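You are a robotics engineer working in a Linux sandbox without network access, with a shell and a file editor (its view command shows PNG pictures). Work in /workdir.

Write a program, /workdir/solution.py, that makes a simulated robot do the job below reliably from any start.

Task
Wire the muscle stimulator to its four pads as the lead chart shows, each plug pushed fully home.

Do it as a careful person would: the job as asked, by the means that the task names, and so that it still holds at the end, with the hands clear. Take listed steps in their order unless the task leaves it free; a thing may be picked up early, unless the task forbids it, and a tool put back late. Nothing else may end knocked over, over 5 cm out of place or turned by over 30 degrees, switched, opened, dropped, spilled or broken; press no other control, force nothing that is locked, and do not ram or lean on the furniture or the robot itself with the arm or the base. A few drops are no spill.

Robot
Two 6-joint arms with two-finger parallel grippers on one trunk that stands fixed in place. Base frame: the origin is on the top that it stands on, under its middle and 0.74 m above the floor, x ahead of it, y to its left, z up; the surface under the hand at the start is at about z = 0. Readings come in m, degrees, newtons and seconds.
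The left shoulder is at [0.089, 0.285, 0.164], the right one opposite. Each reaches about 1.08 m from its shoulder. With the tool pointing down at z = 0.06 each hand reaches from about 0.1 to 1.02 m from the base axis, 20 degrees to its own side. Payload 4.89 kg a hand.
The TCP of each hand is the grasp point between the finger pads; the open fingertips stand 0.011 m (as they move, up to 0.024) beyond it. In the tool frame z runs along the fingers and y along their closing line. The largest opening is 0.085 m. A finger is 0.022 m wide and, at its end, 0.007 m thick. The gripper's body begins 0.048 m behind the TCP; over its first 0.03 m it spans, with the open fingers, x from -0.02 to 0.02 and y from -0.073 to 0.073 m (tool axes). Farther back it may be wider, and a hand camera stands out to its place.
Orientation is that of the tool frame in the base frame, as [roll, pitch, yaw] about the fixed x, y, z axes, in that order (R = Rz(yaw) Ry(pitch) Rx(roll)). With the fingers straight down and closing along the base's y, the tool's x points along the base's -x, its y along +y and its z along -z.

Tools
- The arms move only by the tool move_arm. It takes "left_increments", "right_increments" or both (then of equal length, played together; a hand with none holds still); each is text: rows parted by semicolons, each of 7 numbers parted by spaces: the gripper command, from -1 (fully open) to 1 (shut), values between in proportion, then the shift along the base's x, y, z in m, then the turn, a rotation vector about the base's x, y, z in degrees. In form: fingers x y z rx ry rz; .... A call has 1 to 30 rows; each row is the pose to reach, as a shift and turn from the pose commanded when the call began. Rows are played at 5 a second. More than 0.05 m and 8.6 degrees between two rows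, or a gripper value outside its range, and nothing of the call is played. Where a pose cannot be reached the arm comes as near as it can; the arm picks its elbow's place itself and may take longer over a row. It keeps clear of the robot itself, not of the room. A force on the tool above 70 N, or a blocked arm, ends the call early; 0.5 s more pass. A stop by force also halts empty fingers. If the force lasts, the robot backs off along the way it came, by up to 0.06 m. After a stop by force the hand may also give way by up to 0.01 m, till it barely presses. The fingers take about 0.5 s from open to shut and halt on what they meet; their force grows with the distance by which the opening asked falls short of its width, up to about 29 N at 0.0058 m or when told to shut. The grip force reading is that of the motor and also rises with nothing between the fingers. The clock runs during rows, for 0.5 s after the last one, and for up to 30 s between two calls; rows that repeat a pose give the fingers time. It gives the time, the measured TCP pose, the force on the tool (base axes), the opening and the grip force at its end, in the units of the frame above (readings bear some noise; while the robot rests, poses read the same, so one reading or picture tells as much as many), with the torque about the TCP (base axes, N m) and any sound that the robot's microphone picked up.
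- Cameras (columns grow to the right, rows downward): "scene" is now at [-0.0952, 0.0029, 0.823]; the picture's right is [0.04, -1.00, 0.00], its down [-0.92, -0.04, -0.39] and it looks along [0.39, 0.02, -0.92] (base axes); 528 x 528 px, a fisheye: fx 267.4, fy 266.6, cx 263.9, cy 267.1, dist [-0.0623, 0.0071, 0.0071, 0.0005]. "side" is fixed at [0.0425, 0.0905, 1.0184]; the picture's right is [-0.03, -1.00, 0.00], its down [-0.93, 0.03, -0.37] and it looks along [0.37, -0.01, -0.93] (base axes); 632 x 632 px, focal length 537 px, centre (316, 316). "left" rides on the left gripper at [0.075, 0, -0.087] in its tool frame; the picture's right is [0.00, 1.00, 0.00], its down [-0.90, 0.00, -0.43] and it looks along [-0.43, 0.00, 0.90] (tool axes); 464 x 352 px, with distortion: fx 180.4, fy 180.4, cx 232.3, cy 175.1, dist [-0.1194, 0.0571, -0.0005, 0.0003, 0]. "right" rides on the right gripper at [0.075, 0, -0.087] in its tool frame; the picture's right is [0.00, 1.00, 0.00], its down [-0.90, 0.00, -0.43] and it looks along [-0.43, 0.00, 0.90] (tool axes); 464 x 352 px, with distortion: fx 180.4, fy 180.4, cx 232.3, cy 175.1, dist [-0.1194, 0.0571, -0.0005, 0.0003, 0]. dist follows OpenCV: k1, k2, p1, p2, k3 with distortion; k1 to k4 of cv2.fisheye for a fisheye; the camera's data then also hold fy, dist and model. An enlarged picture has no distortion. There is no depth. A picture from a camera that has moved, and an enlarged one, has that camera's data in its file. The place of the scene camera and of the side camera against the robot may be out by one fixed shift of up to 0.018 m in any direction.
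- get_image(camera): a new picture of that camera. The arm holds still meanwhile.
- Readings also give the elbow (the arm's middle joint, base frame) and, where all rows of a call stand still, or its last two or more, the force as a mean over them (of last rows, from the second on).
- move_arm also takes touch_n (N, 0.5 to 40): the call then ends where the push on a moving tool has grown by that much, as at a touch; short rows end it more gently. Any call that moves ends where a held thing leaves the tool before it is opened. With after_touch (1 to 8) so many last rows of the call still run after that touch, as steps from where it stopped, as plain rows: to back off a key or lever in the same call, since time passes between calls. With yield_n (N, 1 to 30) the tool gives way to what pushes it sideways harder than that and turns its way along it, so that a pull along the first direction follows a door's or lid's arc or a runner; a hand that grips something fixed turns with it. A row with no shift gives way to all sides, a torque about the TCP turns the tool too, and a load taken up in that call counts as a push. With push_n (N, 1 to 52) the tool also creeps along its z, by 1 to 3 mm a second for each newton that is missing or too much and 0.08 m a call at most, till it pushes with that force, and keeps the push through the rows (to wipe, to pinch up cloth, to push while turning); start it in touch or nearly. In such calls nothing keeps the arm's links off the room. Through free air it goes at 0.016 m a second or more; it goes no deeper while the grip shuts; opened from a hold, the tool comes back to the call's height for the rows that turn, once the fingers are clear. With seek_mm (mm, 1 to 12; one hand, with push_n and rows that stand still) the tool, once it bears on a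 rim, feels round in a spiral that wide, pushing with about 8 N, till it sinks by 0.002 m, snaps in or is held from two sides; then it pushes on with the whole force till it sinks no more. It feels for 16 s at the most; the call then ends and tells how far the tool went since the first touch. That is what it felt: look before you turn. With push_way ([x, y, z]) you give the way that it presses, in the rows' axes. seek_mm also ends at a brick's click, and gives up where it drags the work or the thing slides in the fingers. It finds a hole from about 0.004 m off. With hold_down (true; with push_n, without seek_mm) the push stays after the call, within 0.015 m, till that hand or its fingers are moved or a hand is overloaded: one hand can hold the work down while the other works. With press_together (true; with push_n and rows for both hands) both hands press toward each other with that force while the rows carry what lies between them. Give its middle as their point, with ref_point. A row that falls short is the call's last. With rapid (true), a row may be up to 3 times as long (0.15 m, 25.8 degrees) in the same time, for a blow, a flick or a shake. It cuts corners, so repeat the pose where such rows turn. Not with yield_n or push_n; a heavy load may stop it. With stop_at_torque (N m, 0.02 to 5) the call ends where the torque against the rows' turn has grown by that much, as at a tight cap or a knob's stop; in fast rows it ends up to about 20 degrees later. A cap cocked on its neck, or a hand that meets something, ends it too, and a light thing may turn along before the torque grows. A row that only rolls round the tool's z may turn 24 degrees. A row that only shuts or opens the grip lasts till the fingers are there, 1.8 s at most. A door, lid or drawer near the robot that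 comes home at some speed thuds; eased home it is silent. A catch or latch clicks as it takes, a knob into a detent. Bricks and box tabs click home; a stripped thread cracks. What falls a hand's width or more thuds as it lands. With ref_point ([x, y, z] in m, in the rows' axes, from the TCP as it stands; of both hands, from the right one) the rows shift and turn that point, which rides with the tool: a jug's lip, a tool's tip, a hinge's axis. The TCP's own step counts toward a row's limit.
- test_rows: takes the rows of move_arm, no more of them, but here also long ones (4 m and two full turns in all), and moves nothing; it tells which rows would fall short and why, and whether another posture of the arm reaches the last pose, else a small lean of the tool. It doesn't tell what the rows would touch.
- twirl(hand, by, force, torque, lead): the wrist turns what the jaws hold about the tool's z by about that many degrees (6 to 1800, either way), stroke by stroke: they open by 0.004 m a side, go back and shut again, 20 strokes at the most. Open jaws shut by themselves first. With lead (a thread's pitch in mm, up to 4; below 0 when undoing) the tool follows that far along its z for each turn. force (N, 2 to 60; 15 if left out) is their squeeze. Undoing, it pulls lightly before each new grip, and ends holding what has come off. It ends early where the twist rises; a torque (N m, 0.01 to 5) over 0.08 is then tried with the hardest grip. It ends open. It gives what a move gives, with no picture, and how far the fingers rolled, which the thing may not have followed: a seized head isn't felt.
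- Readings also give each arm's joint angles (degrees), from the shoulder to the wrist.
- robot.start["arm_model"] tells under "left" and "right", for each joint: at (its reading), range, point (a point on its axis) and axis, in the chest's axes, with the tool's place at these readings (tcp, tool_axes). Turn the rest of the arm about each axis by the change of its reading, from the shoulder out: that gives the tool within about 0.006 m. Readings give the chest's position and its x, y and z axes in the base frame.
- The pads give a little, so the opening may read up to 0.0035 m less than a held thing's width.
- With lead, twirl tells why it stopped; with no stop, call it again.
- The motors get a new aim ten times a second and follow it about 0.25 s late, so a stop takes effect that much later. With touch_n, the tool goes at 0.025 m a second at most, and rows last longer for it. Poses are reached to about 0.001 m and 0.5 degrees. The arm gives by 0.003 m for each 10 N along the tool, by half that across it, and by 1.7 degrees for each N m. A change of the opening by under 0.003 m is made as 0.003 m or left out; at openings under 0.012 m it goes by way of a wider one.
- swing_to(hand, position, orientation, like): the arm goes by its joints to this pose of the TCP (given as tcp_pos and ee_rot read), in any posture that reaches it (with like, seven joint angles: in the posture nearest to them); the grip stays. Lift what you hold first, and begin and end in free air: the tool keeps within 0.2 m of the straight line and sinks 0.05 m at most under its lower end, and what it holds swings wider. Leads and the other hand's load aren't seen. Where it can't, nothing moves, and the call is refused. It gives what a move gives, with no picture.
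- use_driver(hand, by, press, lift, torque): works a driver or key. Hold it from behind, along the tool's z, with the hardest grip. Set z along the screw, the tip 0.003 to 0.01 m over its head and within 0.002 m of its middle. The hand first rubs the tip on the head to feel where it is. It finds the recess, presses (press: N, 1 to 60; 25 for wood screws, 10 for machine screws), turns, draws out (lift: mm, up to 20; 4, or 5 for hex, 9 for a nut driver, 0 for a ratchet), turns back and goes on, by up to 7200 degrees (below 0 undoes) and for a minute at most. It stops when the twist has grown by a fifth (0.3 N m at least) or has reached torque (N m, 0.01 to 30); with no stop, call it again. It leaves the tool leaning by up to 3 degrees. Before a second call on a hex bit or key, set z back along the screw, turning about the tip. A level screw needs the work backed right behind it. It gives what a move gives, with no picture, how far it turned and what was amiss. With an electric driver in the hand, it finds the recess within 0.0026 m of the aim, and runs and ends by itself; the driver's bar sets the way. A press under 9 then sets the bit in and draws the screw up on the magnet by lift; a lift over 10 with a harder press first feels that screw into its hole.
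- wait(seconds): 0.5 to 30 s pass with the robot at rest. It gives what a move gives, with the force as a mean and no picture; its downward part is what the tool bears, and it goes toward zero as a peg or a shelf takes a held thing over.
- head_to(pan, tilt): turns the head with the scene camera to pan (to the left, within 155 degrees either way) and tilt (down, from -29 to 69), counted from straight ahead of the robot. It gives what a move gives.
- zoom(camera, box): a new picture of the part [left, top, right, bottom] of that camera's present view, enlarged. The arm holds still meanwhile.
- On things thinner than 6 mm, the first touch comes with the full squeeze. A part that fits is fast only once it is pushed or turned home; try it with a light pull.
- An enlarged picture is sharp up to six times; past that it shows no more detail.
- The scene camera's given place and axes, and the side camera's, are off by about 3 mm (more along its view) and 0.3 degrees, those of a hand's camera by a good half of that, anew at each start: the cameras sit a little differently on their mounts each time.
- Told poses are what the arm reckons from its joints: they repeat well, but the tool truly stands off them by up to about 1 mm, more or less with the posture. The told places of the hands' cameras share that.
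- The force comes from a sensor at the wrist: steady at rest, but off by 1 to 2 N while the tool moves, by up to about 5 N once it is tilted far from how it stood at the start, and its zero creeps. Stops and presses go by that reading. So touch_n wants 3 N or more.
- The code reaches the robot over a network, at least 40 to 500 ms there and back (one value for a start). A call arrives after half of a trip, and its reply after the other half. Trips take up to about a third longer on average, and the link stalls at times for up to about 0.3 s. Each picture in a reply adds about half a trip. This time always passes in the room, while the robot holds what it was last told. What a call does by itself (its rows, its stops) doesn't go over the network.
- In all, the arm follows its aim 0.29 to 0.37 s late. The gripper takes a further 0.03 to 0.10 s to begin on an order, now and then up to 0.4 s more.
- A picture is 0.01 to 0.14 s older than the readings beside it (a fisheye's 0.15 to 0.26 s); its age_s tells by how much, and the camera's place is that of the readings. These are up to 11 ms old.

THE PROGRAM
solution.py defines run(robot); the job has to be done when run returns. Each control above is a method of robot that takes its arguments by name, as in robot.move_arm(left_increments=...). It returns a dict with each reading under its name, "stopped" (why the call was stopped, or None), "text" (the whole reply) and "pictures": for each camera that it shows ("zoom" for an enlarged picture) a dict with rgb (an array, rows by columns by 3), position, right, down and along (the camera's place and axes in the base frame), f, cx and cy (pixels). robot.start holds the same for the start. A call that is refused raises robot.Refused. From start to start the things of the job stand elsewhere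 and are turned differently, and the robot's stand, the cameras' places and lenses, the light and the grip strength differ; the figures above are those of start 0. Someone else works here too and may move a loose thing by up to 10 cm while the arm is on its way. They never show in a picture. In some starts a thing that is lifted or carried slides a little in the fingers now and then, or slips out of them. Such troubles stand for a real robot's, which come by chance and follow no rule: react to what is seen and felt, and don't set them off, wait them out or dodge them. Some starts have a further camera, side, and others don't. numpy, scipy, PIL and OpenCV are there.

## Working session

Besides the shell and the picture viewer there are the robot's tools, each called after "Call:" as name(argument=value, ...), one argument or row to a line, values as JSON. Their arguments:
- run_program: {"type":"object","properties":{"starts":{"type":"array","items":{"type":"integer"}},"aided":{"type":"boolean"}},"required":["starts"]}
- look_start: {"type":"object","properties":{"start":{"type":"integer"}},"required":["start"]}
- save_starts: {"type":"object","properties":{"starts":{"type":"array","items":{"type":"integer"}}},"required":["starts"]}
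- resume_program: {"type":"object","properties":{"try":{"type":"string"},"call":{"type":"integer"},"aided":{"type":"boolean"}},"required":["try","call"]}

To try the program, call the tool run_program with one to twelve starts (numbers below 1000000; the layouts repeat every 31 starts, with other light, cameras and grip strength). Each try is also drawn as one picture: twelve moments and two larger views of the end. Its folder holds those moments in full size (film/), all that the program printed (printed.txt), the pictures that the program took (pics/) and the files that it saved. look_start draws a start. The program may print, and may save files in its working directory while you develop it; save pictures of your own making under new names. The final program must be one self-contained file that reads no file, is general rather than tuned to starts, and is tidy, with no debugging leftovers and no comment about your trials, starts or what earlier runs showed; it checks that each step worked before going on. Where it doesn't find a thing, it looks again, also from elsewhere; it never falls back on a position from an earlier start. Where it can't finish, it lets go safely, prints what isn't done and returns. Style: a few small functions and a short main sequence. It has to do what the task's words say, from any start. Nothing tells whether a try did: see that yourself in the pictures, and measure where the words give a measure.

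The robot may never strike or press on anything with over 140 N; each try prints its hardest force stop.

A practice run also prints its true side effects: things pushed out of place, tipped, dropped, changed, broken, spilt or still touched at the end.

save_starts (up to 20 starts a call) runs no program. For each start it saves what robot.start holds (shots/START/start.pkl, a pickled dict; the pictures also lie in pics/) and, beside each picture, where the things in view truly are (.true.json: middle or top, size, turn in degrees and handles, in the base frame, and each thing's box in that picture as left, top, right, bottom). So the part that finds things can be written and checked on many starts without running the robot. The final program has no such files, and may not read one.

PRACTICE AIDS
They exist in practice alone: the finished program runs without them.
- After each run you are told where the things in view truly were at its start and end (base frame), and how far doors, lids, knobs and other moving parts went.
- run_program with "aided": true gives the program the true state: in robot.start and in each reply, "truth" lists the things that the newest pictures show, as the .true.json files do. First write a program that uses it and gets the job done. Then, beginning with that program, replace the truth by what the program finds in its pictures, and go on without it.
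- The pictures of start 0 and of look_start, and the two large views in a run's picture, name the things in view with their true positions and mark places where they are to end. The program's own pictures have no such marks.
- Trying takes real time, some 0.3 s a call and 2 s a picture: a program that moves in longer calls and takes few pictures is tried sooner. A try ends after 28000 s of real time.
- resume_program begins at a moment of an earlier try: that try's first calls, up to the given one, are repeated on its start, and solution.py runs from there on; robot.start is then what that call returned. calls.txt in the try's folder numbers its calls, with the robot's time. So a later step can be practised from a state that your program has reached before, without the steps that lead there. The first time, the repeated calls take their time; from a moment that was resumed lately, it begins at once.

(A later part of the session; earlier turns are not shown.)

```bash
cd /workdir && ls && wc -l src/* && cat build.sh devtail.py && cat src/p0_head.py
```

```text
__pycache__
br.py
build.sh
cal.py
cal2.py
devlib.py
devtail.py
ed.py
fitc.py
fz.py
held.py
meas.py
mm.py
mont.py
pics
pl.py
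plan.py
pm.py
pm2.py
rect.py
runs
seat.py
seat2.py
seg.py
shots
solution.py
src
src_021
start0
sw.py
sw2.py
t1.py
t2.py
t3.py
t4.py
t5.py
t6.py
tab.py
tv.py
tv1.py
v
vz.py
zz.py
   82 src/p0_head.py
  358 src/p1_vision.py
  171 src/p2_arm.py
  286 src/p3_scene.py
  346 src/p4_plugs.py
   97 src/p5_cords.py
   88 src/p6_main.py
 1428 total
#!/bin/bash
# build.sh [final | trialfile]
cd /workdir
if [ "$1" = final ]; then cat src/p[0-8]*.py | grep -v DEBUG | cat -s > /dev/null; python strip.py; else cat src/p[0-8]*.py $1 devtail.py > solution.py; fi
python -m py_compile solution.py


# ---- dev wrapper
import pickle, time, sys
np.set_printoptions(precision=4, suppress=True, linewidth=220)
_LOG = open('log.txt', 'w', buffering=1)
class _D(list):
    def append(self, x): print('   ', x, file=_LOG)
DEBUG = _D()
class _Spy:
    def __init__(s, r): s.r, s.start, s.Refused, s.n, s.calls, s.last, s.t0 = r, r.start, r.Refused, 0, 0, r.start, time.time()
    def __getattr__(s, name):
        def call(**kw):
            out = getattr(s.r, name)(**kw); s.calls += 1
            f = sys._getframe(1); who = []
            while f and len(who) < 4:
                if f.f_code.co_name not in ('play', 'follow', 'go', '<listcomp>', 'call', '<lambda>'): who.append(f.f_code.co_name)
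                f = f.f_back
            who = '<'.join(who[:3])
            if name == 'move_arm':
                s.last = out; h = 'left' if 'left_increments' in kw else 'right'
                print(s.calls, f"t{out['t']:.0f}", who, h[0], np.array(out[h+'_tcp_pos']), np.round(out[h+'_ee_rot']).astype(int).tolist(), 'F', out[h+'_wrist_force'], 'w', out[h+'_width'], out[h+'_finger_force'], out['stopped'] or '', file=_LOG)
            elif name == 'zoom':
                pic = out['pictures']['zoom']; s.n += 1
                pickle.dump({'pic': pic, 'who': who, 'cam': kw['camera'], 'truth': out.get('truth'), 'read': {k: v for k, v in s.last.items() if k not in ('pictures', 'truth', 'arm_model')}}, open(f'z{s.n:03d}.pkl', 'wb'))
                print(s.calls, f'z{s.n:03d}', who, kw['camera'], f'real {time.time()-s.t0:.0f}', file=_LOG)
            return out
        return call
_run = globals().get('trial') or run
_print = print
def print(*a, **k):
    _print(*a, **k)
    if 'file' not in k: _print('##', *a, file=_LOG)
def run(robot):
    _run(_Spy(robot))
"""Wire the muscle stimulator to its four pads as the lead chart shows.

The head camera surveys the table and reads the chart. The right hand seats each lead's plugs,
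first in the pad, then in the output, aiming with its own camera. A lead that it cannot take
where it lies is carried by its cord to a free place first. Lengths are in m, angles in degrees.
"""
from contextlib import suppress
from dataclasses import dataclass, field
from itertools import product, takewhile

import cv2
import numpy as np
from scipy import ndimage
from scipy.optimize import least_squares, linear_sum_assignment
from scipy.spatial import cKDTree
from scipy.spatial.distance import cdist
from scipy.spatial.transform import Rotation

X, Y, UP = np.eye(3)

HUES = {'red': -30, 'blue': 113, 'yellow': -80, 'green': -163}
CHROMA = {'red': 0.8, 'blue': 0.75, 'yellow': 0.9, 'green': 0.47}
GLYPHS = {'A': '01110 01110 01010 01010 11011 11111 11011', 'B': '11110 11011 11011 11110 11011 11011 11111',
          'C': '01110 11011 11010 11000 11000 11011 01110', 'D': '11110 11011 11011 11011 11011 11011 11110'}

PIN, BODY, PLUG_RADIUS, FILLET, CORD = 0.014, 0.0282, 0.006, 0.001, 0.5
SLEEVE, SLEEVE_RADII = 0.01, (0.004, 0.0028)
BOARD, BOARD_TOP = (-0.075, 0.075, -0.11, 0.11), 0.008
DISC_RADIUS, DISC_TOP, HOLE_RADIUS = 0.0289, 0.01, 0.0023
PADS = np.array([[u, v, 0.028] for u in (0.037, -0.037) for v in (0.045, -0.045)])
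CASE, CASE_TOP = (-0.055, 0.055, -0.1, 0.1), 0.074
LABEL, DISPLAY = (-0.02, 0.0435, -0.0878, 0.0878), (-0.0136, 0.0152, -0.0002, 0.08)
SOCKETS = np.array([[-0.055, v, 0.036] for v in (0.066, 0.022, -0.022, -0.066)])
HOME = 0.002
THINGS = {'pad': 'pad board', 'output': 'muscle stimulator'}
SHAPES = {'pad': (BOARD, BOARD_TOP), 'output': (CASE, CASE_TOP)}


class Trouble(Exception):
    """A step did not work."""


# ---------------------------------------------------------------- geometry

def unit(v):
    return v / np.linalg.norm(v, axis=-1, keepdims=True)


def turn(axis, degrees):
    return Rotation.from_rotvec(np.asarray(axis) * degrees, degrees=True).as_matrix()


def angle_of(R):
    return np.degrees(np.arccos(np.clip((np.trace(R) - 1) / 2, -1, 1)))


def heading(degrees):
    return turn(UP, degrees)[:, 0]


def tilted(pose):
    return turn(UP, pose[3]) @ turn([*pose[4:], 0, 0, 0][:3], 1)


def placed(pose, points):
    """Base-frame places of points of a thing whose pose is (x, y, z, yaw), or that with roll and pitch."""
    return np.asarray(points) @ tilted(pose).T + pose[:3]


def grid(low, high, step):
    """Points (x, y) of a rectangle, x along the rows."""
    return np.stack(np.meshgrid(*(np.arange(a, b + step / 2, step) for a, b in zip(low, high)), indexing='ij'), -1)


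def at_height(xy, z):
    return np.concatenate([xy, np.full(np.shape(xy)[:-1] + (1,), z)], -1)


def inside(u, v, box):
    return (u > box[0]) & (u < box[1]) & (v > box[2]) & (v < box[3])
```

```bash
cd /workdir && cat src/p1_vision.py
```

```text
# ---------------------------------------------------------------- pictures

def project(pic, points):
    """Pixels of base-frame points; the slight distortion of a hand camera is left out."""
    p = np.asarray(points) - pic['position']
    ray = np.stack([p @ pic['right'], p @ pic['down']], -1) / np.maximum(p @ pic['along'], 1e-4)[..., None]
    if pic.get('model') == 'fisheye':
        r = np.linalg.norm(ray, axis=-1, keepdims=True) + 1e-9
        ray *= np.arctan(r) * np.polyval([*pic['dist'][::-1], 1], np.arctan(r) ** 2) / r
    return ray * pic['f'] + [pic['cx'], pic['cy']]


def sample(image, pixels):
    return cv2.remap(np.float32(image), np.float32(pixels), None, cv2.INTER_LINEAR, borderMode=cv2.BORDER_REPLICATE)


def log_colours(pic):
    """The picture in logarithms, with its exposure and colour cast taken out."""
    rgb = np.float32(pic['rgb'])
    white = np.median(rgb[rgb.sum(-1) >= np.median(rgb.sum(-1))], 0)
    return np.log((rgb / (white + 1) + 0.08) / 1.08)


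def top_view(pics, points):
    """The colours that the pictures show at a grid of points; neutral where none shows them."""
    total, weights = 0, 1e-6
    for pic in pics:
        pixels = project(pic, points)
        margin = np.minimum(pixels, np.array(pic['rgb'].shape[1::-1]) - 1 - pixels).min(-1, keepdims=True)
        weight = np.clip(margin / 25, 0, 1) * (pic['f'] / 500) ** 4
        total, weights = total + weight * sample(log_colours(pic), pixels), weights + weight
    return np.float32(total / weights)


def tint(log, colour):
    """About 1 where the picture has this lead's colour, 0 where it is grey or of another colour."""
    red, green, blue = np.moveaxis(log, -1, 0)
    chroma = (red - green + 1.155j * (blue - (red + green) / 2)) * np.exp(-1j * np.radians(HUES[colour]))
    return np.float32(np.maximum(chroma.real - 2.5 * np.maximum(abs(chroma.imag) - 0.15 * chroma.real, 0), 0)
                      / CHROMA[colour])


def disc(diameter, step):
    return cv2.getStructuringElement(cv2.MORPH_ELLIPSE, (int(diameter / step) | 1,) * 2)


def contrast(log, step):
    """Local contrast, limited so that print under glare counts as much as any."""
    grey = cv2.GaussianBlur(log[..., 0], (0, 0), 0.001 / step)
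    return np.tanh((grey - cv2.GaussianBlur(grey, (0, 0), 0.004 / step)) / 0.04)


def balanced(*zones):
    """A template from (zone, weight) pairs: the weighted sum of the image's means over the zones."""
    return sum(weight * zone / zone.sum() for zone, weight in zones)


def plug_template(u, v):
    half = BODY / 2
    return balanced((inside(u, v, (-half, half, -0.005, 0.005)), 0.8),
                    (inside(u, v, (-half - 0.016, -half, -0.002, 0.002)), 0.2),
                    (inside(u, abs(v), (-half, half, 0.007, 0.011)), -0.5),
                    (inside(u, abs(v), (-half - 0.01, -half - 0.001, 0.0045, 0.008)), -0.25),
                    (inside(u, v, (half + 0.001, half + 0.009, -0.006, 0.006)), -0.5))


def cord_template(u, v):
    return balanced((inside(u, v, (-0.01, 0.01, -0.0014, 0.0014)), 1),
                    (inside(u, abs(v), (-0.012, 0.012, 0.004, 0.009)), -2.5))


def board_template(u, v):
    r = np.hypot(abs(u) - PADS[0, 0], abs(v) - PADS[0, 1]) - DISC_RADIUS
    return balanced(((r > 0) & (r < 0.006), 0.5), ((r < 0) & (r > -0.006), -0.5))


def case_template(u, v):
    def rim(box, near, far):
        grow = np.array([-1, 1, -1, 1])
        return inside(u, v, box + far * grow) & ~inside(u, v, box + near * grow)
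    return sum(balanced((rim(box, -0.004, 0), weight), (rim(box, 0, 0.004), -weight))
               for box, weight in ((CASE, 0.15), (LABEL, -0.2), (DISPLAY, 0.15)))


def match(image, step, template, reach, yaws, slant=(0, 0)):
    """For each pixel, the best score of the template over these turns, and that turn.

    A round thing looks wider from the side; slant is how far the line of sight runs for each metre that it falls.
    """
    offsets, scores = grid([-round(reach / step) * step] * 2, [round(reach / step) * step] * 2, step), []
    for yaw in yaws:
        along, across = turn(UP, yaw)[:2, :2].T
        kernel = template(offsets @ along, offsets @ across / np.hypot(1, across @ slant))
        scores.append(cv2.filter2D(np.float32(image), -1, np.float32(kernel), borderType=cv2.BORDER_CONSTANT))
    return np.max(scores, 0), np.asarray(yaws)[np.argmax(scores, 0)]


def peaks(score, yaw, xy, least, apart):
    """Poses (x, y, 0, yaw) at the score's peaks, the best first."""
    score, found = score.copy(), []
    while score.max() > least:
        best = np.unravel_index(score.argmax(), score.shape)
        found.append(np.array([*xy[best], 0, yaw[best]]))
        score[np.linalg.norm(xy - xy[best], axis=-1) < apart] = 0
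    return found


def find_flat(pics, end, low, high, yaws, least):
    """Pose of the thing that takes this end of the leads, within a rectangle, or None."""
    template, z = (board_template, BOARD_TOP) if end == 'pad' else (case_template, CASE_TOP)
    step = 0.002
    xy = grid(np.subtract(low, 0.1), np.add(high, 0.1), step)
    score, yaw = match(contrast(top_view(pics, at_height(xy, z)), step), step, template, 0.11, yaws)
    DEBUG.append((end, round(score.max(), 2)))
    return next(iter(peaks(score, yaw, xy, least, 9)), None)


def lead_mask(log, colour, step):
    """Soft mask of a colour, cut at half of its local strength so that shade and blur do not matter."""
    strength = cv2.morphologyEx(tint(log, colour), cv2.MORPH_CLOSE, disc(0.003, step))
    nearby = cv2.dilate(strength, disc(0.009, step))
    mask = np.clip((strength / np.maximum(nearby, 0.45) - 0.35) / 0.3, 0, 1) * (nearby > 0.38)
    bulky = cv2.morphologyEx(np.uint8(strength > 0.25), cv2.MORPH_OPEN, disc(0.032, step))
    return mask * (1 - cv2.dilate(bulky, disc(0.012, step)))


def find_plugs(mask, xy, step, yaws, slant=(0, 0)):
    """Poses of the plugs that lie in a mask: the middle of the body, and the way the pin points."""
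    thick = cv2.morphologyEx(mask, cv2.MORPH_OPEN, disc(0.007 * np.hypot(1, np.hypot(*slant)), step))
    score, yaw = match((mask + thick) / 2, step, plug_template, 0.033, yaws, slant)
    return peaks(score * (score == cv2.dilate(score, disc(0.02, step))), yaw, xy, 0.6, 0.01)


def find_cord(mask, xy, step, yaws, apart):
    """Poses along a cord, wherever it runs with none of its own colour close by."""
    score, yaw = match(mask, step, cord_template, 0.016, yaws)
    return peaks(score, yaw, xy, 0.4, apart)


# ---------------------------------------------------------------- reading

def read_letters(patches):
    """The letters A to D, one in each of four grey patches."""
    models = [np.float32([list(row) for row in rows.split()]) for rows in GLYPHS.values()]
    likeness = np.zeros((4, 4))
    for row, patch in zip(likeness, patches):
        parts, _ = ndimage.label(patch < np.mean(np.percentile(patch, [8, 92])))
        sizes = np.bincount(parts.ravel(), minlength=2)[1:]
        if sizes.max():
            letter = parts == sizes.argmax() + 1
            letter = cv2.resize(np.float32(letter[ndimage.find_objects(np.uint8(letter))[0]]), (5, 7),
                                interpolation=cv2.INTER_AREA)
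            row[:] = [1 - abs(letter - model).mean() for model in models]
    rows, order = linear_sum_assignment(-likeness)
    DEBUG.append(likeness.round(2))
    if np.sort(likeness[rows, order])[1] < 0.7:
        raise Trouble('the letters are not legible')
    return [list(GLYPHS)[k] for k in order]


def find_bars(pic):
    """The chart's coloured bars from the top down, each as (colour, left end, right end) in pixels."""
    log, choices = log_colours(pic), []
    for colour in HUES:
        parts, _ = ndimage.label(tint(log, colour) > 0.4)
        choices.append([])
        for part in np.flatnonzero(np.bincount(parts.ravel())[1:] > 100) + 1:
            pixels = np.argwhere(parts == part)[:, ::-1]
            middle = pixels.mean(0)
            _, spread, (way, _) = np.linalg.svd(pixels - middle, full_matrices=False)
            if spread[1] < 0.12 * spread[0] and abs(way[0]) > 0.6:
                along = (pixels - middle) @ way * np.sign(way[0])
                choices[-1].append((colour, *(middle + way * np.sign(way[0]) * t for t in (along.min(), along.max()))))
    for bars in product(*choices):
        left, right = np.array([bar[1:] for bar in bars]).swapaxes(0, 1)
        length = np.linalg.norm(right - left, axis=1).mean()
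        if np.ptp(right - left, axis=0).max() < 0.25 * length and np.ptp(left, axis=0).max() < 0.8 * length:
            return sorted(bars, key=lambda bar: bar[2][1])
    raise Trouble('the lead chart is not in view')


def chart_sheet(bars):
    """The map from (share of a bar's length, line) on the chart to pixels."""
    ends = [(side, row) for row in range(4) for side in (0, 1)]
    return cv2.findHomography(np.float32(ends), np.float32([end for bar in bars for end in bar[1:]]))[0]


def read_chart(pic):
    """(colour, pad letter) for the outputs 1 to 4."""
    bars = find_bars(pic)
    sheet = chart_sheet(bars)
    spots = np.stack(np.meshgrid(np.linspace(1.03, 1.21, 36), np.linspace(-0.5, 0.5, 48)), -1)
    grey = log_colours(pic).max(-1)
    letters = read_letters([sample(grey, cv2.perspectiveTransform(spots + [0, row], sheet)) for row in range(4)])
    return [(bar[0], letter) for bar, letter in zip(bars, letters)]


def read_pads(pic, board):
    """The letter beside each of the board's pads."""
    spots = -grid((-0.02, -0.013), (0.02, 0.013), 0.0005)
    return read_letters([top_view([pic], placed(board, at_height(spots + [u, 2.03 * v], BOARD_TOP))).max(-1)
                         for u, v, _ in PADS])


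# ---------------------------------------------------------------- fitting outlines

def fit_edges(pic, image, outline, guess, spread, reaches, least):
    """Adjust the parameters of an outline till it lies on the image's edges; also gives the share that does.

    outline(p) gives points on the edges, and for each a step toward the side where the image is higher.
    """
    p, image = np.array(guess, float), cv2.GaussianBlur(np.float32(image), (0, 0), 0.8)
    for reach in reaches:
        points, uphill = outline(p)
        pixels = project(pic, points)
        along = project(pic, points + 1e-4 * uphill[:, 1]) - pixels
        normal = unit(along[:, ::-1] * [1, -1])
        normal *= np.sign(((project(pic, points + 1e-4 * uphill[:, 0]) - pixels) * normal).sum(1))[:, None]
        offsets = np.arange(-reach - 1, reach + 1.1, 0.25)
        profile = sample(image, pixels[:, None] + offsets[:, None] * normal[:, None])
        slope, offsets = (profile[:, 8:] - profile[:, :-8]) / 2, offsets[4:-4]
        steep = slope.max(1, keepdims=True)
        weight = np.maximum(slope - 0.6 * steep, 0) * (abs(offsets - offsets[slope.argmax(1), None]) < 3) + 1e-12
        edge = (weight * offsets).sum(1) / weight.sum(1)
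        shown = ((pixels > 3) & (pixels < np.array(image.shape[::-1]) - 4)).all(1)
        used = shown & (steep[:, 0] > least) & (abs(edge) < reach - 0.5)

        def misses(q):
            return (((project(pic, outline(q)[0]) - pixels) * normal).sum(1) - edge)[used] / max(reach / 6, 0.5)

        def costs(q):
            miss = misses(q)
            return np.r_[np.sign(miss) * np.sqrt(np.log1p(miss ** 2)), (q - guess) / spread]
        p = least_squares(costs, p, x_scale=spread, xtol=1e-4, ftol=1e-4).x
    return p, (abs(misses(p)) < 2).sum() / max(shown.sum(), 40)


def ring(middle, radius, count):
    """A level circle's points, with the outward and the running direction at each."""
    out = np.array([heading(a) for a in np.linspace(0, 360, count, endpoint=False)])
    return middle + radius * out, np.stack([out, np.cross(UP, out)], 1)


def frame_edges(box, z, sign):
    """A level rectangle's points, with the outward (or inward) and the running direction at each."""
    corners = np.array([[box[0], box[2], z], [box[1], box[2], z], [box[1], box[3], z], [box[0], box[3], z]])
    sides = [(np.linspace(a, b, 24)[2:-2], unit(b - a)) for a, b in zip(corners, np.roll(corners, -1, 0))]
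    return (np.vstack([points for points, _ in sides]),
            np.vstack([np.tile([sign * np.cross(way, UP), way], (20, 1, 1)) for _, way in sides]))


def joined(parts):
    return tuple(np.concatenate(part) for part in zip(*parts))


def flat_edges(end, eye):
    """The sharp edges of the board or the stimulator seen from a point, all in its own frame."""
    if end == 'output':
        return joined([frame_edges(LABEL, CASE_TOP, 1), frame_edges(DISPLAY, CASE_TOP, -1)])
    points, steps = joined([ring([*pad[:2], DISC_TOP], DISC_RADIUS, 40) for pad in PADS])
    points[((eye - points) * steps[:, 0]).sum(1) > 0, 2] = BOARD_TOP
    return joined([(points, steps)] + [ring(pad, HOLE_RADIUS, 16) for pad in PADS])


def fit_flat(pic, end, pose):
    """Exact pose (x, y, z, yaw, roll, pitch) of the board or the stimulator in a picture."""
    points, steps = flat_edges(end, (pic['position'] - pose[:3]) @ turn(UP, pose[3]))
    fitted, share = fit_edges(pic, np.exp(log_colours(pic)[..., 0]), lambda p: (placed(p, points), steps @ tilted(p).T),
                              np.r_[pose[:4], 0, 0], np.array([0.01, 0.01, 0.003, 5, 0.3, 0.3]), (12, 6, 3, 3), 0.01)
    DEBUG.append(('flat', round(share, 2), fitted))
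    if share < 0.3:
        raise Trouble(f'the {THINGS[end]} is not where it should be')
    return fitted


def plug_axes(axis, toward):
    """Columns: the way of the pin, the side, and the way across that lies nearest to the given one."""
    side = unit(np.cross(toward, axis))
    return np.c_[axis, side, np.cross(axis, side)]


def plug_edges(eye, middle, axis, swell):
    """The outline of a plug seen from a point: the sides of its body and its sleeve, and the body's rims."""
    _, side, facing = plug_axes(axis, eye - middle).T
    profile = np.vstack([np.linspace((BODY / 2 - 0.001, PLUG_RADIUS), (0.002 - BODY / 2, PLUG_RADIUS), 16),
                         np.linspace((-BODY / 2, SLEEVE_RADII[0]), (-BODY / 2 - SLEEVE, SLEEVE_RADII[1]), 12)[5:-1]])
    along, radius, parts = profile[:, :1], profile[:, 1:], []
    grazing = radius / ((eye - middle) @ facing)
    for hand in (side, -side):
        out = grazing * facing + np.sqrt(1 - grazing ** 2) * hand
        parts.append((middle + along * axis + (radius + swell) * out, [[-normal, axis] for normal in out]))
        for way, fillet, angles in ((axis, 0, range(26, 66, 3)), (-axis, FILLET, range(52, 74, 2))):
            half = -facing if (eye - middle) @ way > BODY / 2 else facing
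            cos, sin = np.cos(np.radians(angles))[:, None], np.sin(np.radians(angles))[:, None]
            core = middle + (BODY / 2 - fillet) * way + (PLUG_RADIUS - fillet) * (cos * half + sin * hand)
            normal = unit(np.cross(cos * hand - sin * half, eye - core))
            normal *= np.sign(normal @ way)[:, None]
            parts.append((core + (fillet + swell) * normal, np.stack([-normal, cos * hand - sin * half], 1)))
    return joined(parts)


def chroma(pic, colour):
    """How much of this colour the picture has, in a measure that blur leaves edges in place in."""
    red, green, blue = np.moveaxis(np.exp(log_colours(pic)), -1, 0)
    amount = ((red - green + 1.155j * (blue - (red + green) / 2)) * np.exp(-1j * np.radians(HUES[colour]))).real
    return amount / np.percentile(amount, 98)


def fit_plug(pic, colour, middle, axis, spread):
    """Exact middle and axis of a plug; spread is how far it may be off: along, aside, in depth, pitch and heading."""
    axes = plug_axes(axis, pic['position'] - middle)

    def pose(p):
        return middle + axes @ p[:3], turn(axes[:, 1:] @ p[3:5], 1) @ axis
    fitted, share = fit_edges(pic, chroma(pic, colour), lambda p: plug_edges(pic['position'], *pose(p), p[5]),
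                              np.zeros(6), np.r_[spread, 0.0001], (24, 10, 4, 3), 0.02)
    DEBUG.append(('plug', round(float(share), 2), fitted * [1e3, 1e3, 1e3, 1, 1, 1e3]))
    if share < 0.35:
        raise Trouble(f'the {colour} plug is not where it should be')
    return pose(fitted)


def seat_gap(pic, colour, hole, way):
    """How far the plug in a hole stands out from home, or None if no plug of this colour is seen there."""
    _, side, facing = plug_axes(way, pic['position'] - hole).T
    step, flank = 0.00025, 0.0046
    out = np.arange(-0.03, 0.07, step)
    lines = hole - out[:, None] * way + np.array([[-flank], [flank]])[..., None] * side
    log = sample(log_colours(pic), project(pic, lines))
    hidden = np.clip(np.max([tint(log, other) for other in HUES if other != colour], 0) / 0.3 - 0.5, 0, 1)
    seen = 1.02 - ndimage.maximum_filter1d(hidden, 9)
    flanks, seen = (np.clip(tint(log, colour) / 0.6, 0, 1) * seen).sum(0), seen.sum(0)
    slant = abs((pic['position'] - hole) @ way / ((pic['position'] - hole) @ facing))
    half, gaps = BODY / 2 + slant * np.sqrt(PLUG_RADIUS ** 2 - flank ** 2), np.arange(-0.003, PIN, step)
    beyond = abs(out - BODY / 2 - gaps[:, None]) - half
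    zones = (beyond < 0, 0.5), (abs(beyond + 0.002) < 0.002, 0.5), (abs(beyond - 0.002) < 0.002, -1)
    scores = sum(weight * (zone @ flanks) / (zone @ seen) for zone, weight in zones)
    DEBUG.append(('seat', colour, round(float(scores.max()), 2), round(float(gaps[scores.argmax()] * 1e3), 1), round(float(scores[gaps < 0.0012].max()), 2)))
    return gaps[np.argmax(scores + 0.13 * (gaps < HOME - 0.0007))] if scores.max() > 0.33 else None


def finger_middle(pic, pose, opening):
    """Where along the tool's y the picture shows the middle between the two pads."""
    step, reach = 0.00005, 0.005
    y, z = np.meshgrid(np.arange(-1, 1 + 1e-6, step / (opening / 2 + 0.009 + reach)) * (opening / 2 + 0.009 + reach),
                       np.linspace(-0.008, 0.018, 27))
    faces = sample(log_colours(pic).mean(-1), project(pic, pose[0] + np.dstack([0 * y + PAD_HALF, y, z]) @ pose[1].T))
    edges = np.sqrt(abs(ndimage.gaussian_filter1d(faces.mean(0), 3, order=1)))
    edges -= ndimage.gaussian_filter1d(edges, 20)
    shifts = np.arange(-round(reach / step), round(reach / step) + 1)
    pad = np.arange(round((opening / 2 - 0.0003) / step), round((opening / 2 + 0.0085) / step))
    middles = len(edges) // 2 + shifts[:, None]
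    return shifts[(edges[middles + pad] * edges[middles - pad]).sum(1).argmax()] * step


DEBUG = []
```

```bash
cd /workdir && cat src/p2_arm.py src/p3_scene.py
```

```text
# ---------------------------------------------------------------- the arms

SHOULDER, UPPER_ARM, FOREARM, SIDESTEP, WRIST, TOOL = np.array([0.06, -0.42, 0.164]), 0.425, 0.392, 0.134, 0.1, 0.242
MIRROR = {'right': np.array([1, 1, 1]), 'left': np.array([1, -1, 1])}
LIMITS = np.array([[-160, 160], [-85, 100], [12, 158], [-58, 265], [15, 165], [-168, 168]])
OTHER = {'right': 'left', 'left': 'right'}
ARMS_APART = 0.03
PARK = np.array([80, -15, 45, 30, 90, 0])
FINGERTIP, PAD_HALF = 0.0235, 0.011
LENS_PLACE, LENS_AXES = np.array([0.075, 0, -0.087]), np.array([[0, -0.9, -0.43], [1, 0, 0], [0, -0.43, 0.9]])
# Balls (x, y, z, radius) that cover the nearly shut hand and its camera, in the tool frame.
HAND_BALLS = np.array([(x, side * y, z, r) for side in (1, -1) for x, y, z, r in (
    (0.006, 0.017, 0.018, 0.005), (-0.006, 0.017, 0.018, 0.005), (0, 0.014, 0.005, 0.01), (0, 0.019, -0.01, 0.012),
    (0, 0.03, -0.03, 0.016), (0, 0.038, -0.05, 0.018), (0, 0.048, -0.07, 0.019))] + [
    (0.081, 0, -0.1, 0.026), (0.05, 0, -0.125, 0.02), (0, 0, -0.1, 0.04), (0, 0, -0.14, 0.04), (0, 0, -0.19, 0.042)])
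FINGER_BALLS = HAND_BALLS[:, 2] > 0


def ball_chain(start, end, radius, count):
    return np.c_[np.linspace(start, end, count), np.full(count, radius)]


POST_BALLS = np.vstack([ball_chain([0, 0, 0.02], [-0.1, 0, 0.8], 0.03, 20), [[0.035, 0, 0.085, 0.03]]])


def forward(hand, q):
    """The TCP pose at these joint angles, and balls covering the arm's outer links and its base."""
    pan, lift, elbow, pitch, swing, roll = np.radians(q)
    out, side = np.array([np.cos(pan), np.sin(pan), 0]), np.array([-np.sin(pan), np.cos(pan), 0])
    joint = SHOULDER + UPPER_ARM * (np.sin(lift) * out + np.cos(lift) * UP)
    wrist = joint + FOREARM * (np.sin(lift + elbow) * out + np.cos(lift + elbow) * UP)
    slope = lift + elbow - pitch
    ahead, below = np.cos(slope) * out - np.sin(slope) * UP, -np.sin(slope) * out - np.cos(slope) * UP
    flange = wrist + SIDESTEP * side + WRIST * ahead
    z = np.sin(swing) * below + np.cos(swing) * side
    x = -np.cos(roll) * ahead - np.sin(roll) * np.cross(z, ahead)
    links = np.vstack([ball_chain(flange, flange - WRIST * ahead, 0.045, 3),
                       ball_chain(wrist + 0.07 * side, wrist - 0.013 * side, 0.045, 3),
                       ball_chain(wrist, joint, 0.045, 8), ball_chain(joint, joint + 0.147 * side, 0.058, 3),
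                       ball_chain(joint + 0.138 * side, SHOULDER + 0.138 * side, 0.052, 8)[1:-1]])
    base = np.vstack([ball_chain(SHOULDER * [1, 1, 0], SHOULDER - 0.1 * UP, 0.075, 2),
                      ball_chain(SHOULDER - 0.06 * UP, SHOULDER + 0.02 * UP, 0.06, 3),
                      ball_chain(SHOULDER + 0.05 * side, SHOULDER + 0.155 * side, 0.058, 4)])
    m = MIRROR[hand]
    R = np.c_[x * m, np.cross(z * m, x * m), z * m]
    return ((flange + TOOL * z) * m, R), links * np.r_[m, 1], base * np.r_[m, 1]


def hand_balls(pose):
    return np.c_[HAND_BALLS[:, :3] @ pose[1].T + pose[0], HAND_BALLS[:, 3]]


def arm_balls(hand, q):
    pose, links, base = forward(hand, q)
    return np.vstack([hand_balls(pose), links, base])


def gaps_between(ours, theirs):
    """For each of our balls, the gap to the nearest of theirs."""
    return (cdist(ours[:, :3], theirs[:, :3]) - theirs[:, 3]).min(1) - ours[:, 3]


def inverse(hand, pose):
    """Joint angles for a TCP pose, elbow up, or None."""
    p, x, z = (v * MIRROR[hand] for v in (pose[0], pose[1][:, 0], pose[1][:, 2]))
    flange = p - TOOL * z - SHOULDER
    if np.hypot(*flange[:2]) <= SIDESTEP:
        return None
    pan = np.arctan2(flange[1], flange[0]) - np.arcsin(SIDESTEP / np.hypot(*flange[:2]))
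    out, side = np.array([np.cos(pan), np.sin(pan), 0]), np.array([-np.sin(pan), np.cos(pan), 0])
    slope = np.arctan2(-z @ out, -z[2])
    ahead = np.cos(slope) * out - np.sin(slope) * UP
    wrist = flange - SIDESTEP * side - WRIST * ahead
    cosine = (wrist @ wrist - UPPER_ARM ** 2 - FOREARM ** 2) / (2 * UPPER_ARM * FOREARM)
    if abs(cosine) > 1:
        return None
    elbow = np.arccos(cosine)
    lift = np.arctan2(wrist @ out, wrist[2]) - np.arctan2(FOREARM * np.sin(elbow), UPPER_ARM + FOREARM * cosine)
    q = np.degrees([pan, lift, elbow, lift + elbow - slope, np.arccos(np.clip(z @ side, -1, 1)),
                    np.arctan2(-x @ np.cross(z, ahead), -x @ ahead)])
    return q if ((q > LIMITS[:, 0]) & (q < LIMITS[:, 1])).all() else None


def shifted(pose, by):
    return pose[0] + by, pose[1]


def between(a, b, share):
    turning = Rotation.from_matrix(b[1] @ a[1].T).as_rotvec(degrees=True)
    return a[0] + share * (b[0] - a[0]), turn(turning, share) @ a[1]


def rows_apart(a, b, step):
    return max(np.linalg.norm(a[0] - b[0]) / step, angle_of(a[1] @ b[1].T) / 7)


def straight(start, end, step):
    """Poses along a straight line, one for each row."""
    count = max(1, int(np.ceil(rows_apart(start, end, step))))
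    return [between(start, end, k / count) for k in range(1, count + 1)]


def swung(hand, start, end, step):
    """Poses on the way from one set of joint angles to another, one for each row."""
    probe = [forward(hand, q)[0] for q in np.linspace(start, end, 13)]
    count = int(np.ceil(12.5 * max(rows_apart(a, b, step) for a, b in zip(probe, probe[1:]))))
    return [forward(hand, q)[0] for q in np.linspace(start, end, count + 1)[1:]]


class Arm:
    """One arm, with its latest readings, balls that cover it and the pose that it was last told."""

    def __init__(self, robot, hand):
        self.robot, self.hand = robot, hand
        self.read(robot.start)
        self.told, self.opening, self.taken_at, self.bracing = self.pose, min(self.width, 0.085), None, False

    def read(self, reply):
        def value(name):
            return np.array(reply[f'{self.hand}_{name}'])
        self.pose = value('tcp_pos'), Rotation.from_euler('xyz', value('ee_rot'), degrees=True).as_matrix()
        self.q, self.width, self.force = np.delete(value('joint angles'), 2), value('width'), value('wrist_force')
        self.stopped = reply['stopped']
        self.balls = arm_balls(self.hand, self.q)

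    def play(self, poses, **options):
        """Go through these poses; False if the arm was stopped or fell short."""
        for first in range(0, len(poses), 20):
            part, start = poses[first:first + 20], self.told
            rows = [[1 - self.opening / 0.0425, *(p - start[0]),
                     *Rotation.from_matrix(R @ start[1].T).as_rotvec(degrees=True)] for p, R in part]
            text = '; '.join(' '.join(f'{number:.5f}' for number in row) for row in rows)
            try:
                self.read(self.robot.move_arm(**{f'{self.hand}_increments': text}, **options))
            except self.robot.Refused as refusal:
                raise Trouble(f'a move of the {self.hand} arm was refused: {refusal}') from refusal
            load, (p, R) = np.linalg.norm(self.force), part[-1]
            if self.stopped or np.linalg.norm(self.pose[0] - p) > 0.003 + 0.0004 * load \
                    or angle_of(self.pose[1] @ R.T) > 3 + 0.1 * load:
                self.told = self.pose
                return False
            self.told = between(part[-1], self.pose, 0.25 if load < 2.5 else 0)
        return True

    def follow(self, poses, **options):
        if not self.play(poses, **options):
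            raise Trouble(f'the {self.hand} arm did not get there: {self.stopped}')

    def go(self, pose, step=0.04, **options):
        self.follow(straight(self.told, pose, step), **options)

    def grip(self, opening):
        self.opening = opening
        self.play([self.told])

    def take(self):
        self.taken_at = self.pose
        self.grip(0)

    def look(self, at=None, zoom=1.0):
        """An undistorted picture from the hand camera: all of its view, or enlarged round a point."""
        lens, (p, R) = self.robot.start['pictures'][self.hand], self.pose
        size = np.array(lens['rgb'].shape[1::-1])
        middle = size / 2
        if at is not None:
            ray = (R.T @ (at - p) - LENS_PLACE) @ LENS_AXES
            middle = np.clip(lens['f'] * ray[:2] / ray[2] + middle, size / zoom / 2, size - size / zoom / 2)
        box = np.r_[middle - size / zoom / 2, middle + size / zoom / 2]
        return self.robot.zoom(camera=self.hand, box=np.round(box).astype(int).tolist())['pictures']['zoom']


# ---------------------------------------------------------------- the scene

@dataclass
class Lead:
    """A line of the chart. Each end ('pad', 'output') that was put in is noted with how it was held, and its gap."""
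    colour: str
    output: int
    letter: str
    pad: int
    seated: dict = field(default_factory=dict)
    gaps: dict = field(default_factory=dict)
    setbacks: list = field(default_factory=list)
    pulls: int = 0
    moved: bool = False

    def undone(self):
        return [end for end in THINGS if self.gaps.get(end, PIN) > HOME]


@dataclass
class Scene:
    """What the head camera shows. Marks are the points of the table that have a lead's colour."""
    eye: np.ndarray
    arms: dict
    leads: list
    poses: dict
    wall: float = 9.0
    clutter: np.ndarray = None
    marks: dict = field(default_factory=dict)
    cords: dict = field(default_factory=dict)
    plugs: dict = field(default_factory=dict)
    obstacles: list = field(default_factory=list)
    braces: dict = field(default_factory=dict)

    def hole(self, lead, end):
        """Where this end of the lead belongs, and the way that it goes in."""
        pose = self.poses[end]
        if end == 'pad':
            return placed(pose, PADS[lead.pad]), -UP
        return placed(pose, SOCKETS[lead.output]), heading(pose[3])

    def seated_body(self, lead, end, length):
        hole, way = self.hole(lead, end)
        return hole - np.linspace(0.004, length, 8)[:, None] * way

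    def shadow(self, points):
        """The points of the table that these points hide from the head camera."""
        return (self.eye + (points - self.eye) * self.eye[2] / (self.eye[2] - points[..., 2:]))[..., :2]

    def cover(self, end):
        """The points of the table that the board or the stimulator stands on or hides."""
        box, top = SHAPES[end]
        return self.shadow(np.vstack([footprint(self.poses[end], box, z) for z in np.linspace(0, top, 5)]))

    def map_obstacles(self):
        """List what stands on the table, each as the points that it covers and its height."""
        board, case = self.poses['pad'], self.poses['output']
        found = [(self.clutter, 0.2), (footprint(case, CASE), CASE_TOP), (footprint(board, BOARD), BOARD_TOP),
                 (np.vstack([ring(pad, 0.012, 12)[0] for pad in placed(board, PADS)]), PADS[0, 2])]
        for lead in self.leads:
            for end in lead.seated:
                body = self.seated_body(lead, end, 0.045)
                found.append((np.vstack([ring(point, PLUG_RADIUS, 6)[0] for point in body]), body[-1, 2] + PLUG_RADIUS))
        self.obstacles = [(cKDTree(points[:, :2]), top) for points, top in found if len(points)]
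        self.braces = {}


def footprint(pose, box, z=0):
    return placed(pose, at_height(grid(box[::2], box[1::2], 0.005), z).reshape(-1, 3))


def distance_to(xy, points, most=1.0):
    """How far each of the places xy lies from the nearest of the points, on the table."""
    if not len(points):
        return np.full(np.shape(xy)[:-1], most)
    tree = cKDTree(np.asarray(points)[:, :2])
    return np.minimum(tree.query(np.asarray(xy)[..., :2], distance_upper_bound=most)[0], most)


def near(xy, points, distance):
    return distance_to(xy, points, distance) < distance


class Head:
    """The camera on the robot's head."""

    def __init__(self, robot):
        self.robot, self.lens, self.chart, self.first_clutter = robot, None, None, None

    def aim(self, pan):
        self.robot.head_to(pan=pan, tilt=67)
        self.lens = self.robot.get_image(camera='scene')['pictures']['scene']

    def look(self, points):
        """An undistorted picture that takes in these points."""
        pixels = project(self.lens, points)
        middle, half = (pixels.min(0) + pixels.max(0)) / 2, np.ptp(pixels, axis=0).max() / 2
        box = np.clip([middle - half, middle + half], 0, self.lens['rgb'].shape[1::-1]).ravel()
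        return self.robot.zoom(camera='scene', box=np.round(box).astype(int).tolist())['pictures']['zoom']

    def look_over(self, xs, ys):
        return self.look([[x, y, 0] for x in np.linspace(*xs, 3) for y in np.linspace(*ys, 3)])

    def behind_chart(self, xy):
        """Which places on the table the chart hides."""
        sheet = np.linalg.inv(chart_sheet(find_bars(self.chart)))
        spots = cv2.perspectiveTransform(project(self.chart, at_height(xy, 0)), sheet)
        return inside(spots[..., 0], spots[..., 1], (-0.3, 1.3, -2.5, 3.6))


def find_wall(view, xy):
    """The y of the dark crease at the foot of a wall to the left, if there is one."""
    profile = np.median(view[xy[:, 0, 0] > 0.25].mean(-1), 0)
    dip = (ndimage.gaussian_filter1d(profile, 12) - ndimage.gaussian_filter1d(profile, 2)) * (xy[0, :, 1] > 0.5)
    return xy[0, dip.argmax(), 1] if dip.max() > 0.1 else 9.0


def large_parts(mask, gap, area, step):
    """The parts of a mask, joined over this gap, that cover at least this area."""
    parts, _ = ndimage.label(cv2.dilate(np.uint8(mask), disc(gap, step)))
    return (np.bincount(parts.ravel(), mask.ravel())[parts] * step ** 2 > area) & (parts > 0)


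def find_clutter(view, step, known):
    """Mask of whatever else stands on the table, with all that it hides."""
    edges = (ndimage.gaussian_gradient_magnitude(view.mean(-1), 0.002 / step) > 15 * step) & ~known
    edges &= large_parts(edges, 0.012, 0.0006, step)
    border = int(0.05 / step)
    closed = cv2.morphologyEx(np.pad(np.uint8(edges), border), cv2.MORPH_CLOSE, disc(0.06, step))
    closed[-border:] = closed[:, :border] = 1
    filled = ndimage.binary_fill_holes(closed)[border:-border, border:-border]
    return filled & large_parts(filled, step, 0.003, step)


def find_flats(pics):
    """Poses of the board, which takes the leads' pad ends, and of the stimulator."""
    yaws = range(-45, 46, 3)
    poses = {'pad': find_flat(pics, 'pad', (0.1, -0.3), (0.55, 0.6), yaws, 0.45),
             'output': find_flat(pics, 'output', (0.2, -0.1), (0.5, 0.7), yaws, 0.35)}
    if any(pose is None for pose in poses.values()):
        raise Trouble('the pad board or the stimulator is not in view')
    return poses


def find_leads(scene, masks, xy, step):
    """Note the marks, the cord and the loose plugs of each lead."""
    for colour, mask in masks.items():
        mask = mask * large_parts(mask > 0.5, 0.009, 0.00012, step)
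        scene.marks[colour], scene.cords[colour], scene.plugs[colour] = xy[mask > 0.5], [], []
        lead = next(lead for lead in scene.leads if lead.colour == colour)
        if len(scene.marks[colour]):
            crop = ndimage.find_objects(cv2.dilate(np.uint8(mask > 0.5), disc(0.02, step)))[0]
            seated = [spot for end in lead.seated for spot in scene.shadow(scene.seated_body(lead, end, 0.05))]
            cord = find_cord(mask[crop], xy[crop], step, range(0, 180, 10), 0.015)
            slant = (scene.marks[colour].mean(0) - scene.eye[:2]) / scene.eye[2]
            plugs = find_plugs(mask[crop], xy[crop], step, range(0, 360, 10), slant)
            scene.cords[colour] = [spot for spot in cord if not near(spot, seated, 0.05)]
            scene.plugs[colour] = [plug for plug in plugs if not near(plug, seated, 0.02)][:2 - len(lead.seated)]


def check_seats(head, scene, end):
    """Measure how deep the plugs at this end sit; those that are gone count as loose again."""
    pose, box = scene.poses[end], BOARD if end == 'pad' else (-0.12, 0.06, -0.11, 0.11)
    pic = head.look(footprint(pose, box, 0.04))
    scene.poses[end] = fit_flat(pic, end, pose)
    for lead in scene.leads:
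        if end in lead.seated:
            lead.gaps[end] = seat_gap(pic, lead.colour, *scene.hole(lead, end))
            if lead.gaps[end] is None:
                del lead.gaps[end], lead.seated[end]
    scene.poses[end] = pose


def survey(head, arms, leads):
    """Find everything on the table; both arms have to be parked."""
    pics = [head.look_over((0.02, 0.66), (y - 0.24, y + 0.24)) for y in (-0.24, 0.22, 0.7)]
    scene, step = Scene(pics[0]['position'], arms, leads, find_flats(pics)), 0.0015
    for end in THINGS:
        if any(end in lead.seated for lead in leads):
            check_seats(head, scene, end)
    xy = grid((0.0, -0.5), (0.66, 1.0), step)
    view = top_view(pics, at_height(xy, 0.004))
    scene.wall = find_wall(view, xy)
    bases = near(xy, scene.shadow(np.vstack([forward(hand, PARK)[2][:, :3] for hand in MIRROR])), 0.085)
    post = near(xy, scene.shadow(POST_BALLS[[0, 1, 2, -1], :3]), 0.07)
    label = near(xy, scene.shadow(footprint(scene.poses['output'], LABEL, CASE_TOP)), 0.008)
    things = near(xy, np.vstack([scene.cover(end) for end in THINGS]), 0.025)
    masks = {colour: lead_mask(view, colour, step) * ~label for colour in HUES}
    masks['blue'] *= ~near(xy, scene.shadow(np.vstack([forward(hand, PARK)[2][3:, :3] for hand in MIRROR])), 0.085)
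    coloured = cv2.dilate(np.uint8(sum(masks.values()) > 0.5), disc(0.022, step)) > 0
    clutter = head.behind_chart(xy) | find_clutter(
        view, step, bases | post | things | coloured | (xy[..., 1] > scene.wall - 0.03))
    if head.first_clutter is None:
        head.first_clutter = clutter
    scene.clutter = xy[::4, ::4][(clutter | head.first_clutter)[::4, ::4]]
    find_leads(scene, {colour: mask * ~clutter * (xy[..., 1] < scene.wall + 0.01) for colour, mask in masks.items()},
               xy, step)
    scene.map_obstacles()
    return scene


def look_at_chart(head):
    """An enlarged picture of the lead chart."""
    for y in (0.15, -0.1, 0.4, -0.35):
        wide = head.look_over((0.45, 0.9), (y - 0.28, y + 0.28))
        with suppress(Trouble):
            corners = np.float32([[[-0.4, -2.5], [1.4, -2.5], [-0.4, 4], [1.4, 4]]])
            pixels = cv2.perspectiveTransform(corners, chart_sheet(find_bars(wide)))[0] - [wide['cx'], wide['cy']]
            return head.look(wide['position'] + wide['along'] * wide['f'] + pixels @ [wide['right'], wide['down']])
    raise Trouble('the lead chart is not in view')


def read_wiring(head):
    """The leads as the chart lists them, each with its output and its pad."""
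    head.chart = look_at_chart(head)
    board = find_flats([head.look_over((0.02, 0.66), (y - 0.24, y + 0.24)) for y in (-0.1, 0.35)])['pad']
    letters = read_pads(head.look(footprint(board, 1.15 * np.array(BOARD))), board)
    return [Lead(colour, output, letter, letters.index(letter))
            for output, (colour, letter) in enumerate(read_chart(head.chart))]


# ---------------------------------------------------------------- keeping clear

def clearance(scene, hand, pose, alone=False):
    """The least gap, at this pose, between the arm and the scene, itself and (unless alone) the other arm."""
    q = inverse(hand, pose)
    if q is None:
        return -1
    (_, links, base), tool = forward(hand, q), hand_balls(pose)
    balls = np.vstack([tool, links])
    gaps = [scene.wall - 0.005 - (balls[:, 1] + balls[:, 3]).max(),
            np.subtract(*np.vstack([tool[~FINGER_BALLS], links])[:, 2:].T).min() + 0.01,
            gaps_between(balls[:len(tool) + 6], base).min() - 0.036, gaps_between(tool, links[8:]).min() - 0.03,
            gaps_between(balls, POST_BALLS).min()]
    for tree, top in scene.obstacles:
        gaps.append((np.hypot(tree.query(balls[:, :2])[0], np.maximum(balls[:, 2] - top, 0)) - balls[:, 3]).min())
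    if not alone:
        gaps.append(gaps_between(np.vstack([balls, base]), scene.arms[OTHER[hand]].balls).min() - ARMS_APART)
    return min(gaps)


def room(scene, hand, *poses):
    return min(clearance(scene, hand, pose) for pose in poses)


def best_of(options, gap_of, enough=0.015, least=0.002):
    """Of (cost, option) pairs, the option with the most room for its cost; None if none has room."""
    best, score = None, -np.inf
    for cost, option in sorted(options, key=lambda pair: pair[0]):
        if enough - cost <= score:
            break
        gap = min(gap_of(option), enough)
        if gap > least and gap - cost > score:
            best, score = option, gap - cost
    return best


def travel(arm, scene, goal, via=(), step=0.045, least=-0.005):
    """Swing the arm to a pose, raising it or swinging it out on the way as far as it takes to pass everything."""
    stops = [inverse(arm.hand, pose) for pose in (arm.told, *via, goal)]
    stops[0] = arm.q if stops[0] is None else stops[0]
    if any(q is None for q in stops):
        raise Trouble(f'that is out of the {arm.hand} arm\'s reach')

    def path(detours):
        first, last = (q - [out, rise, 0, rise / 2, 0, 0] for q, (out, rise) in zip((stops[0], stops[-1]), detours))
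        corners = [stops[0], first, *stops[1:-1], last, stops[-1]]
        return [pose for a, b in zip(corners, corners[1:]) for pose in swung(arm.hand, a, b, step)] or [goal]

    def gap(detours):
        least_gap, floor = 1, min(arm.told[0][2], goal[0][2]) - 0.04
        for pose in path(detours):
            if least_gap > least and min(np.linalg.norm(pose[0] - end[0]) for end in (arm.told, goal)) > 0.03:
                least_gap = min(least_gap, clearance(scene, arm.hand, pose), pose[0][2] - floor)
        return least_gap
    options = product([(0, 0), (0, 10), (0, 20), (0, 35), (15, 5), (30, 15)], repeat=2)
    detours = best_of([(np.sum(detours) / 4000, detours) for detours in options], gap, 0.025, least)
    if detours is None:
        raise Trouble(f'the {arm.hand} arm has no clear way there')
    arm.follow(path(detours))


def park(arm, scene):
    travel(arm, scene, forward(arm.hand, PARK)[0], least=-9)
```

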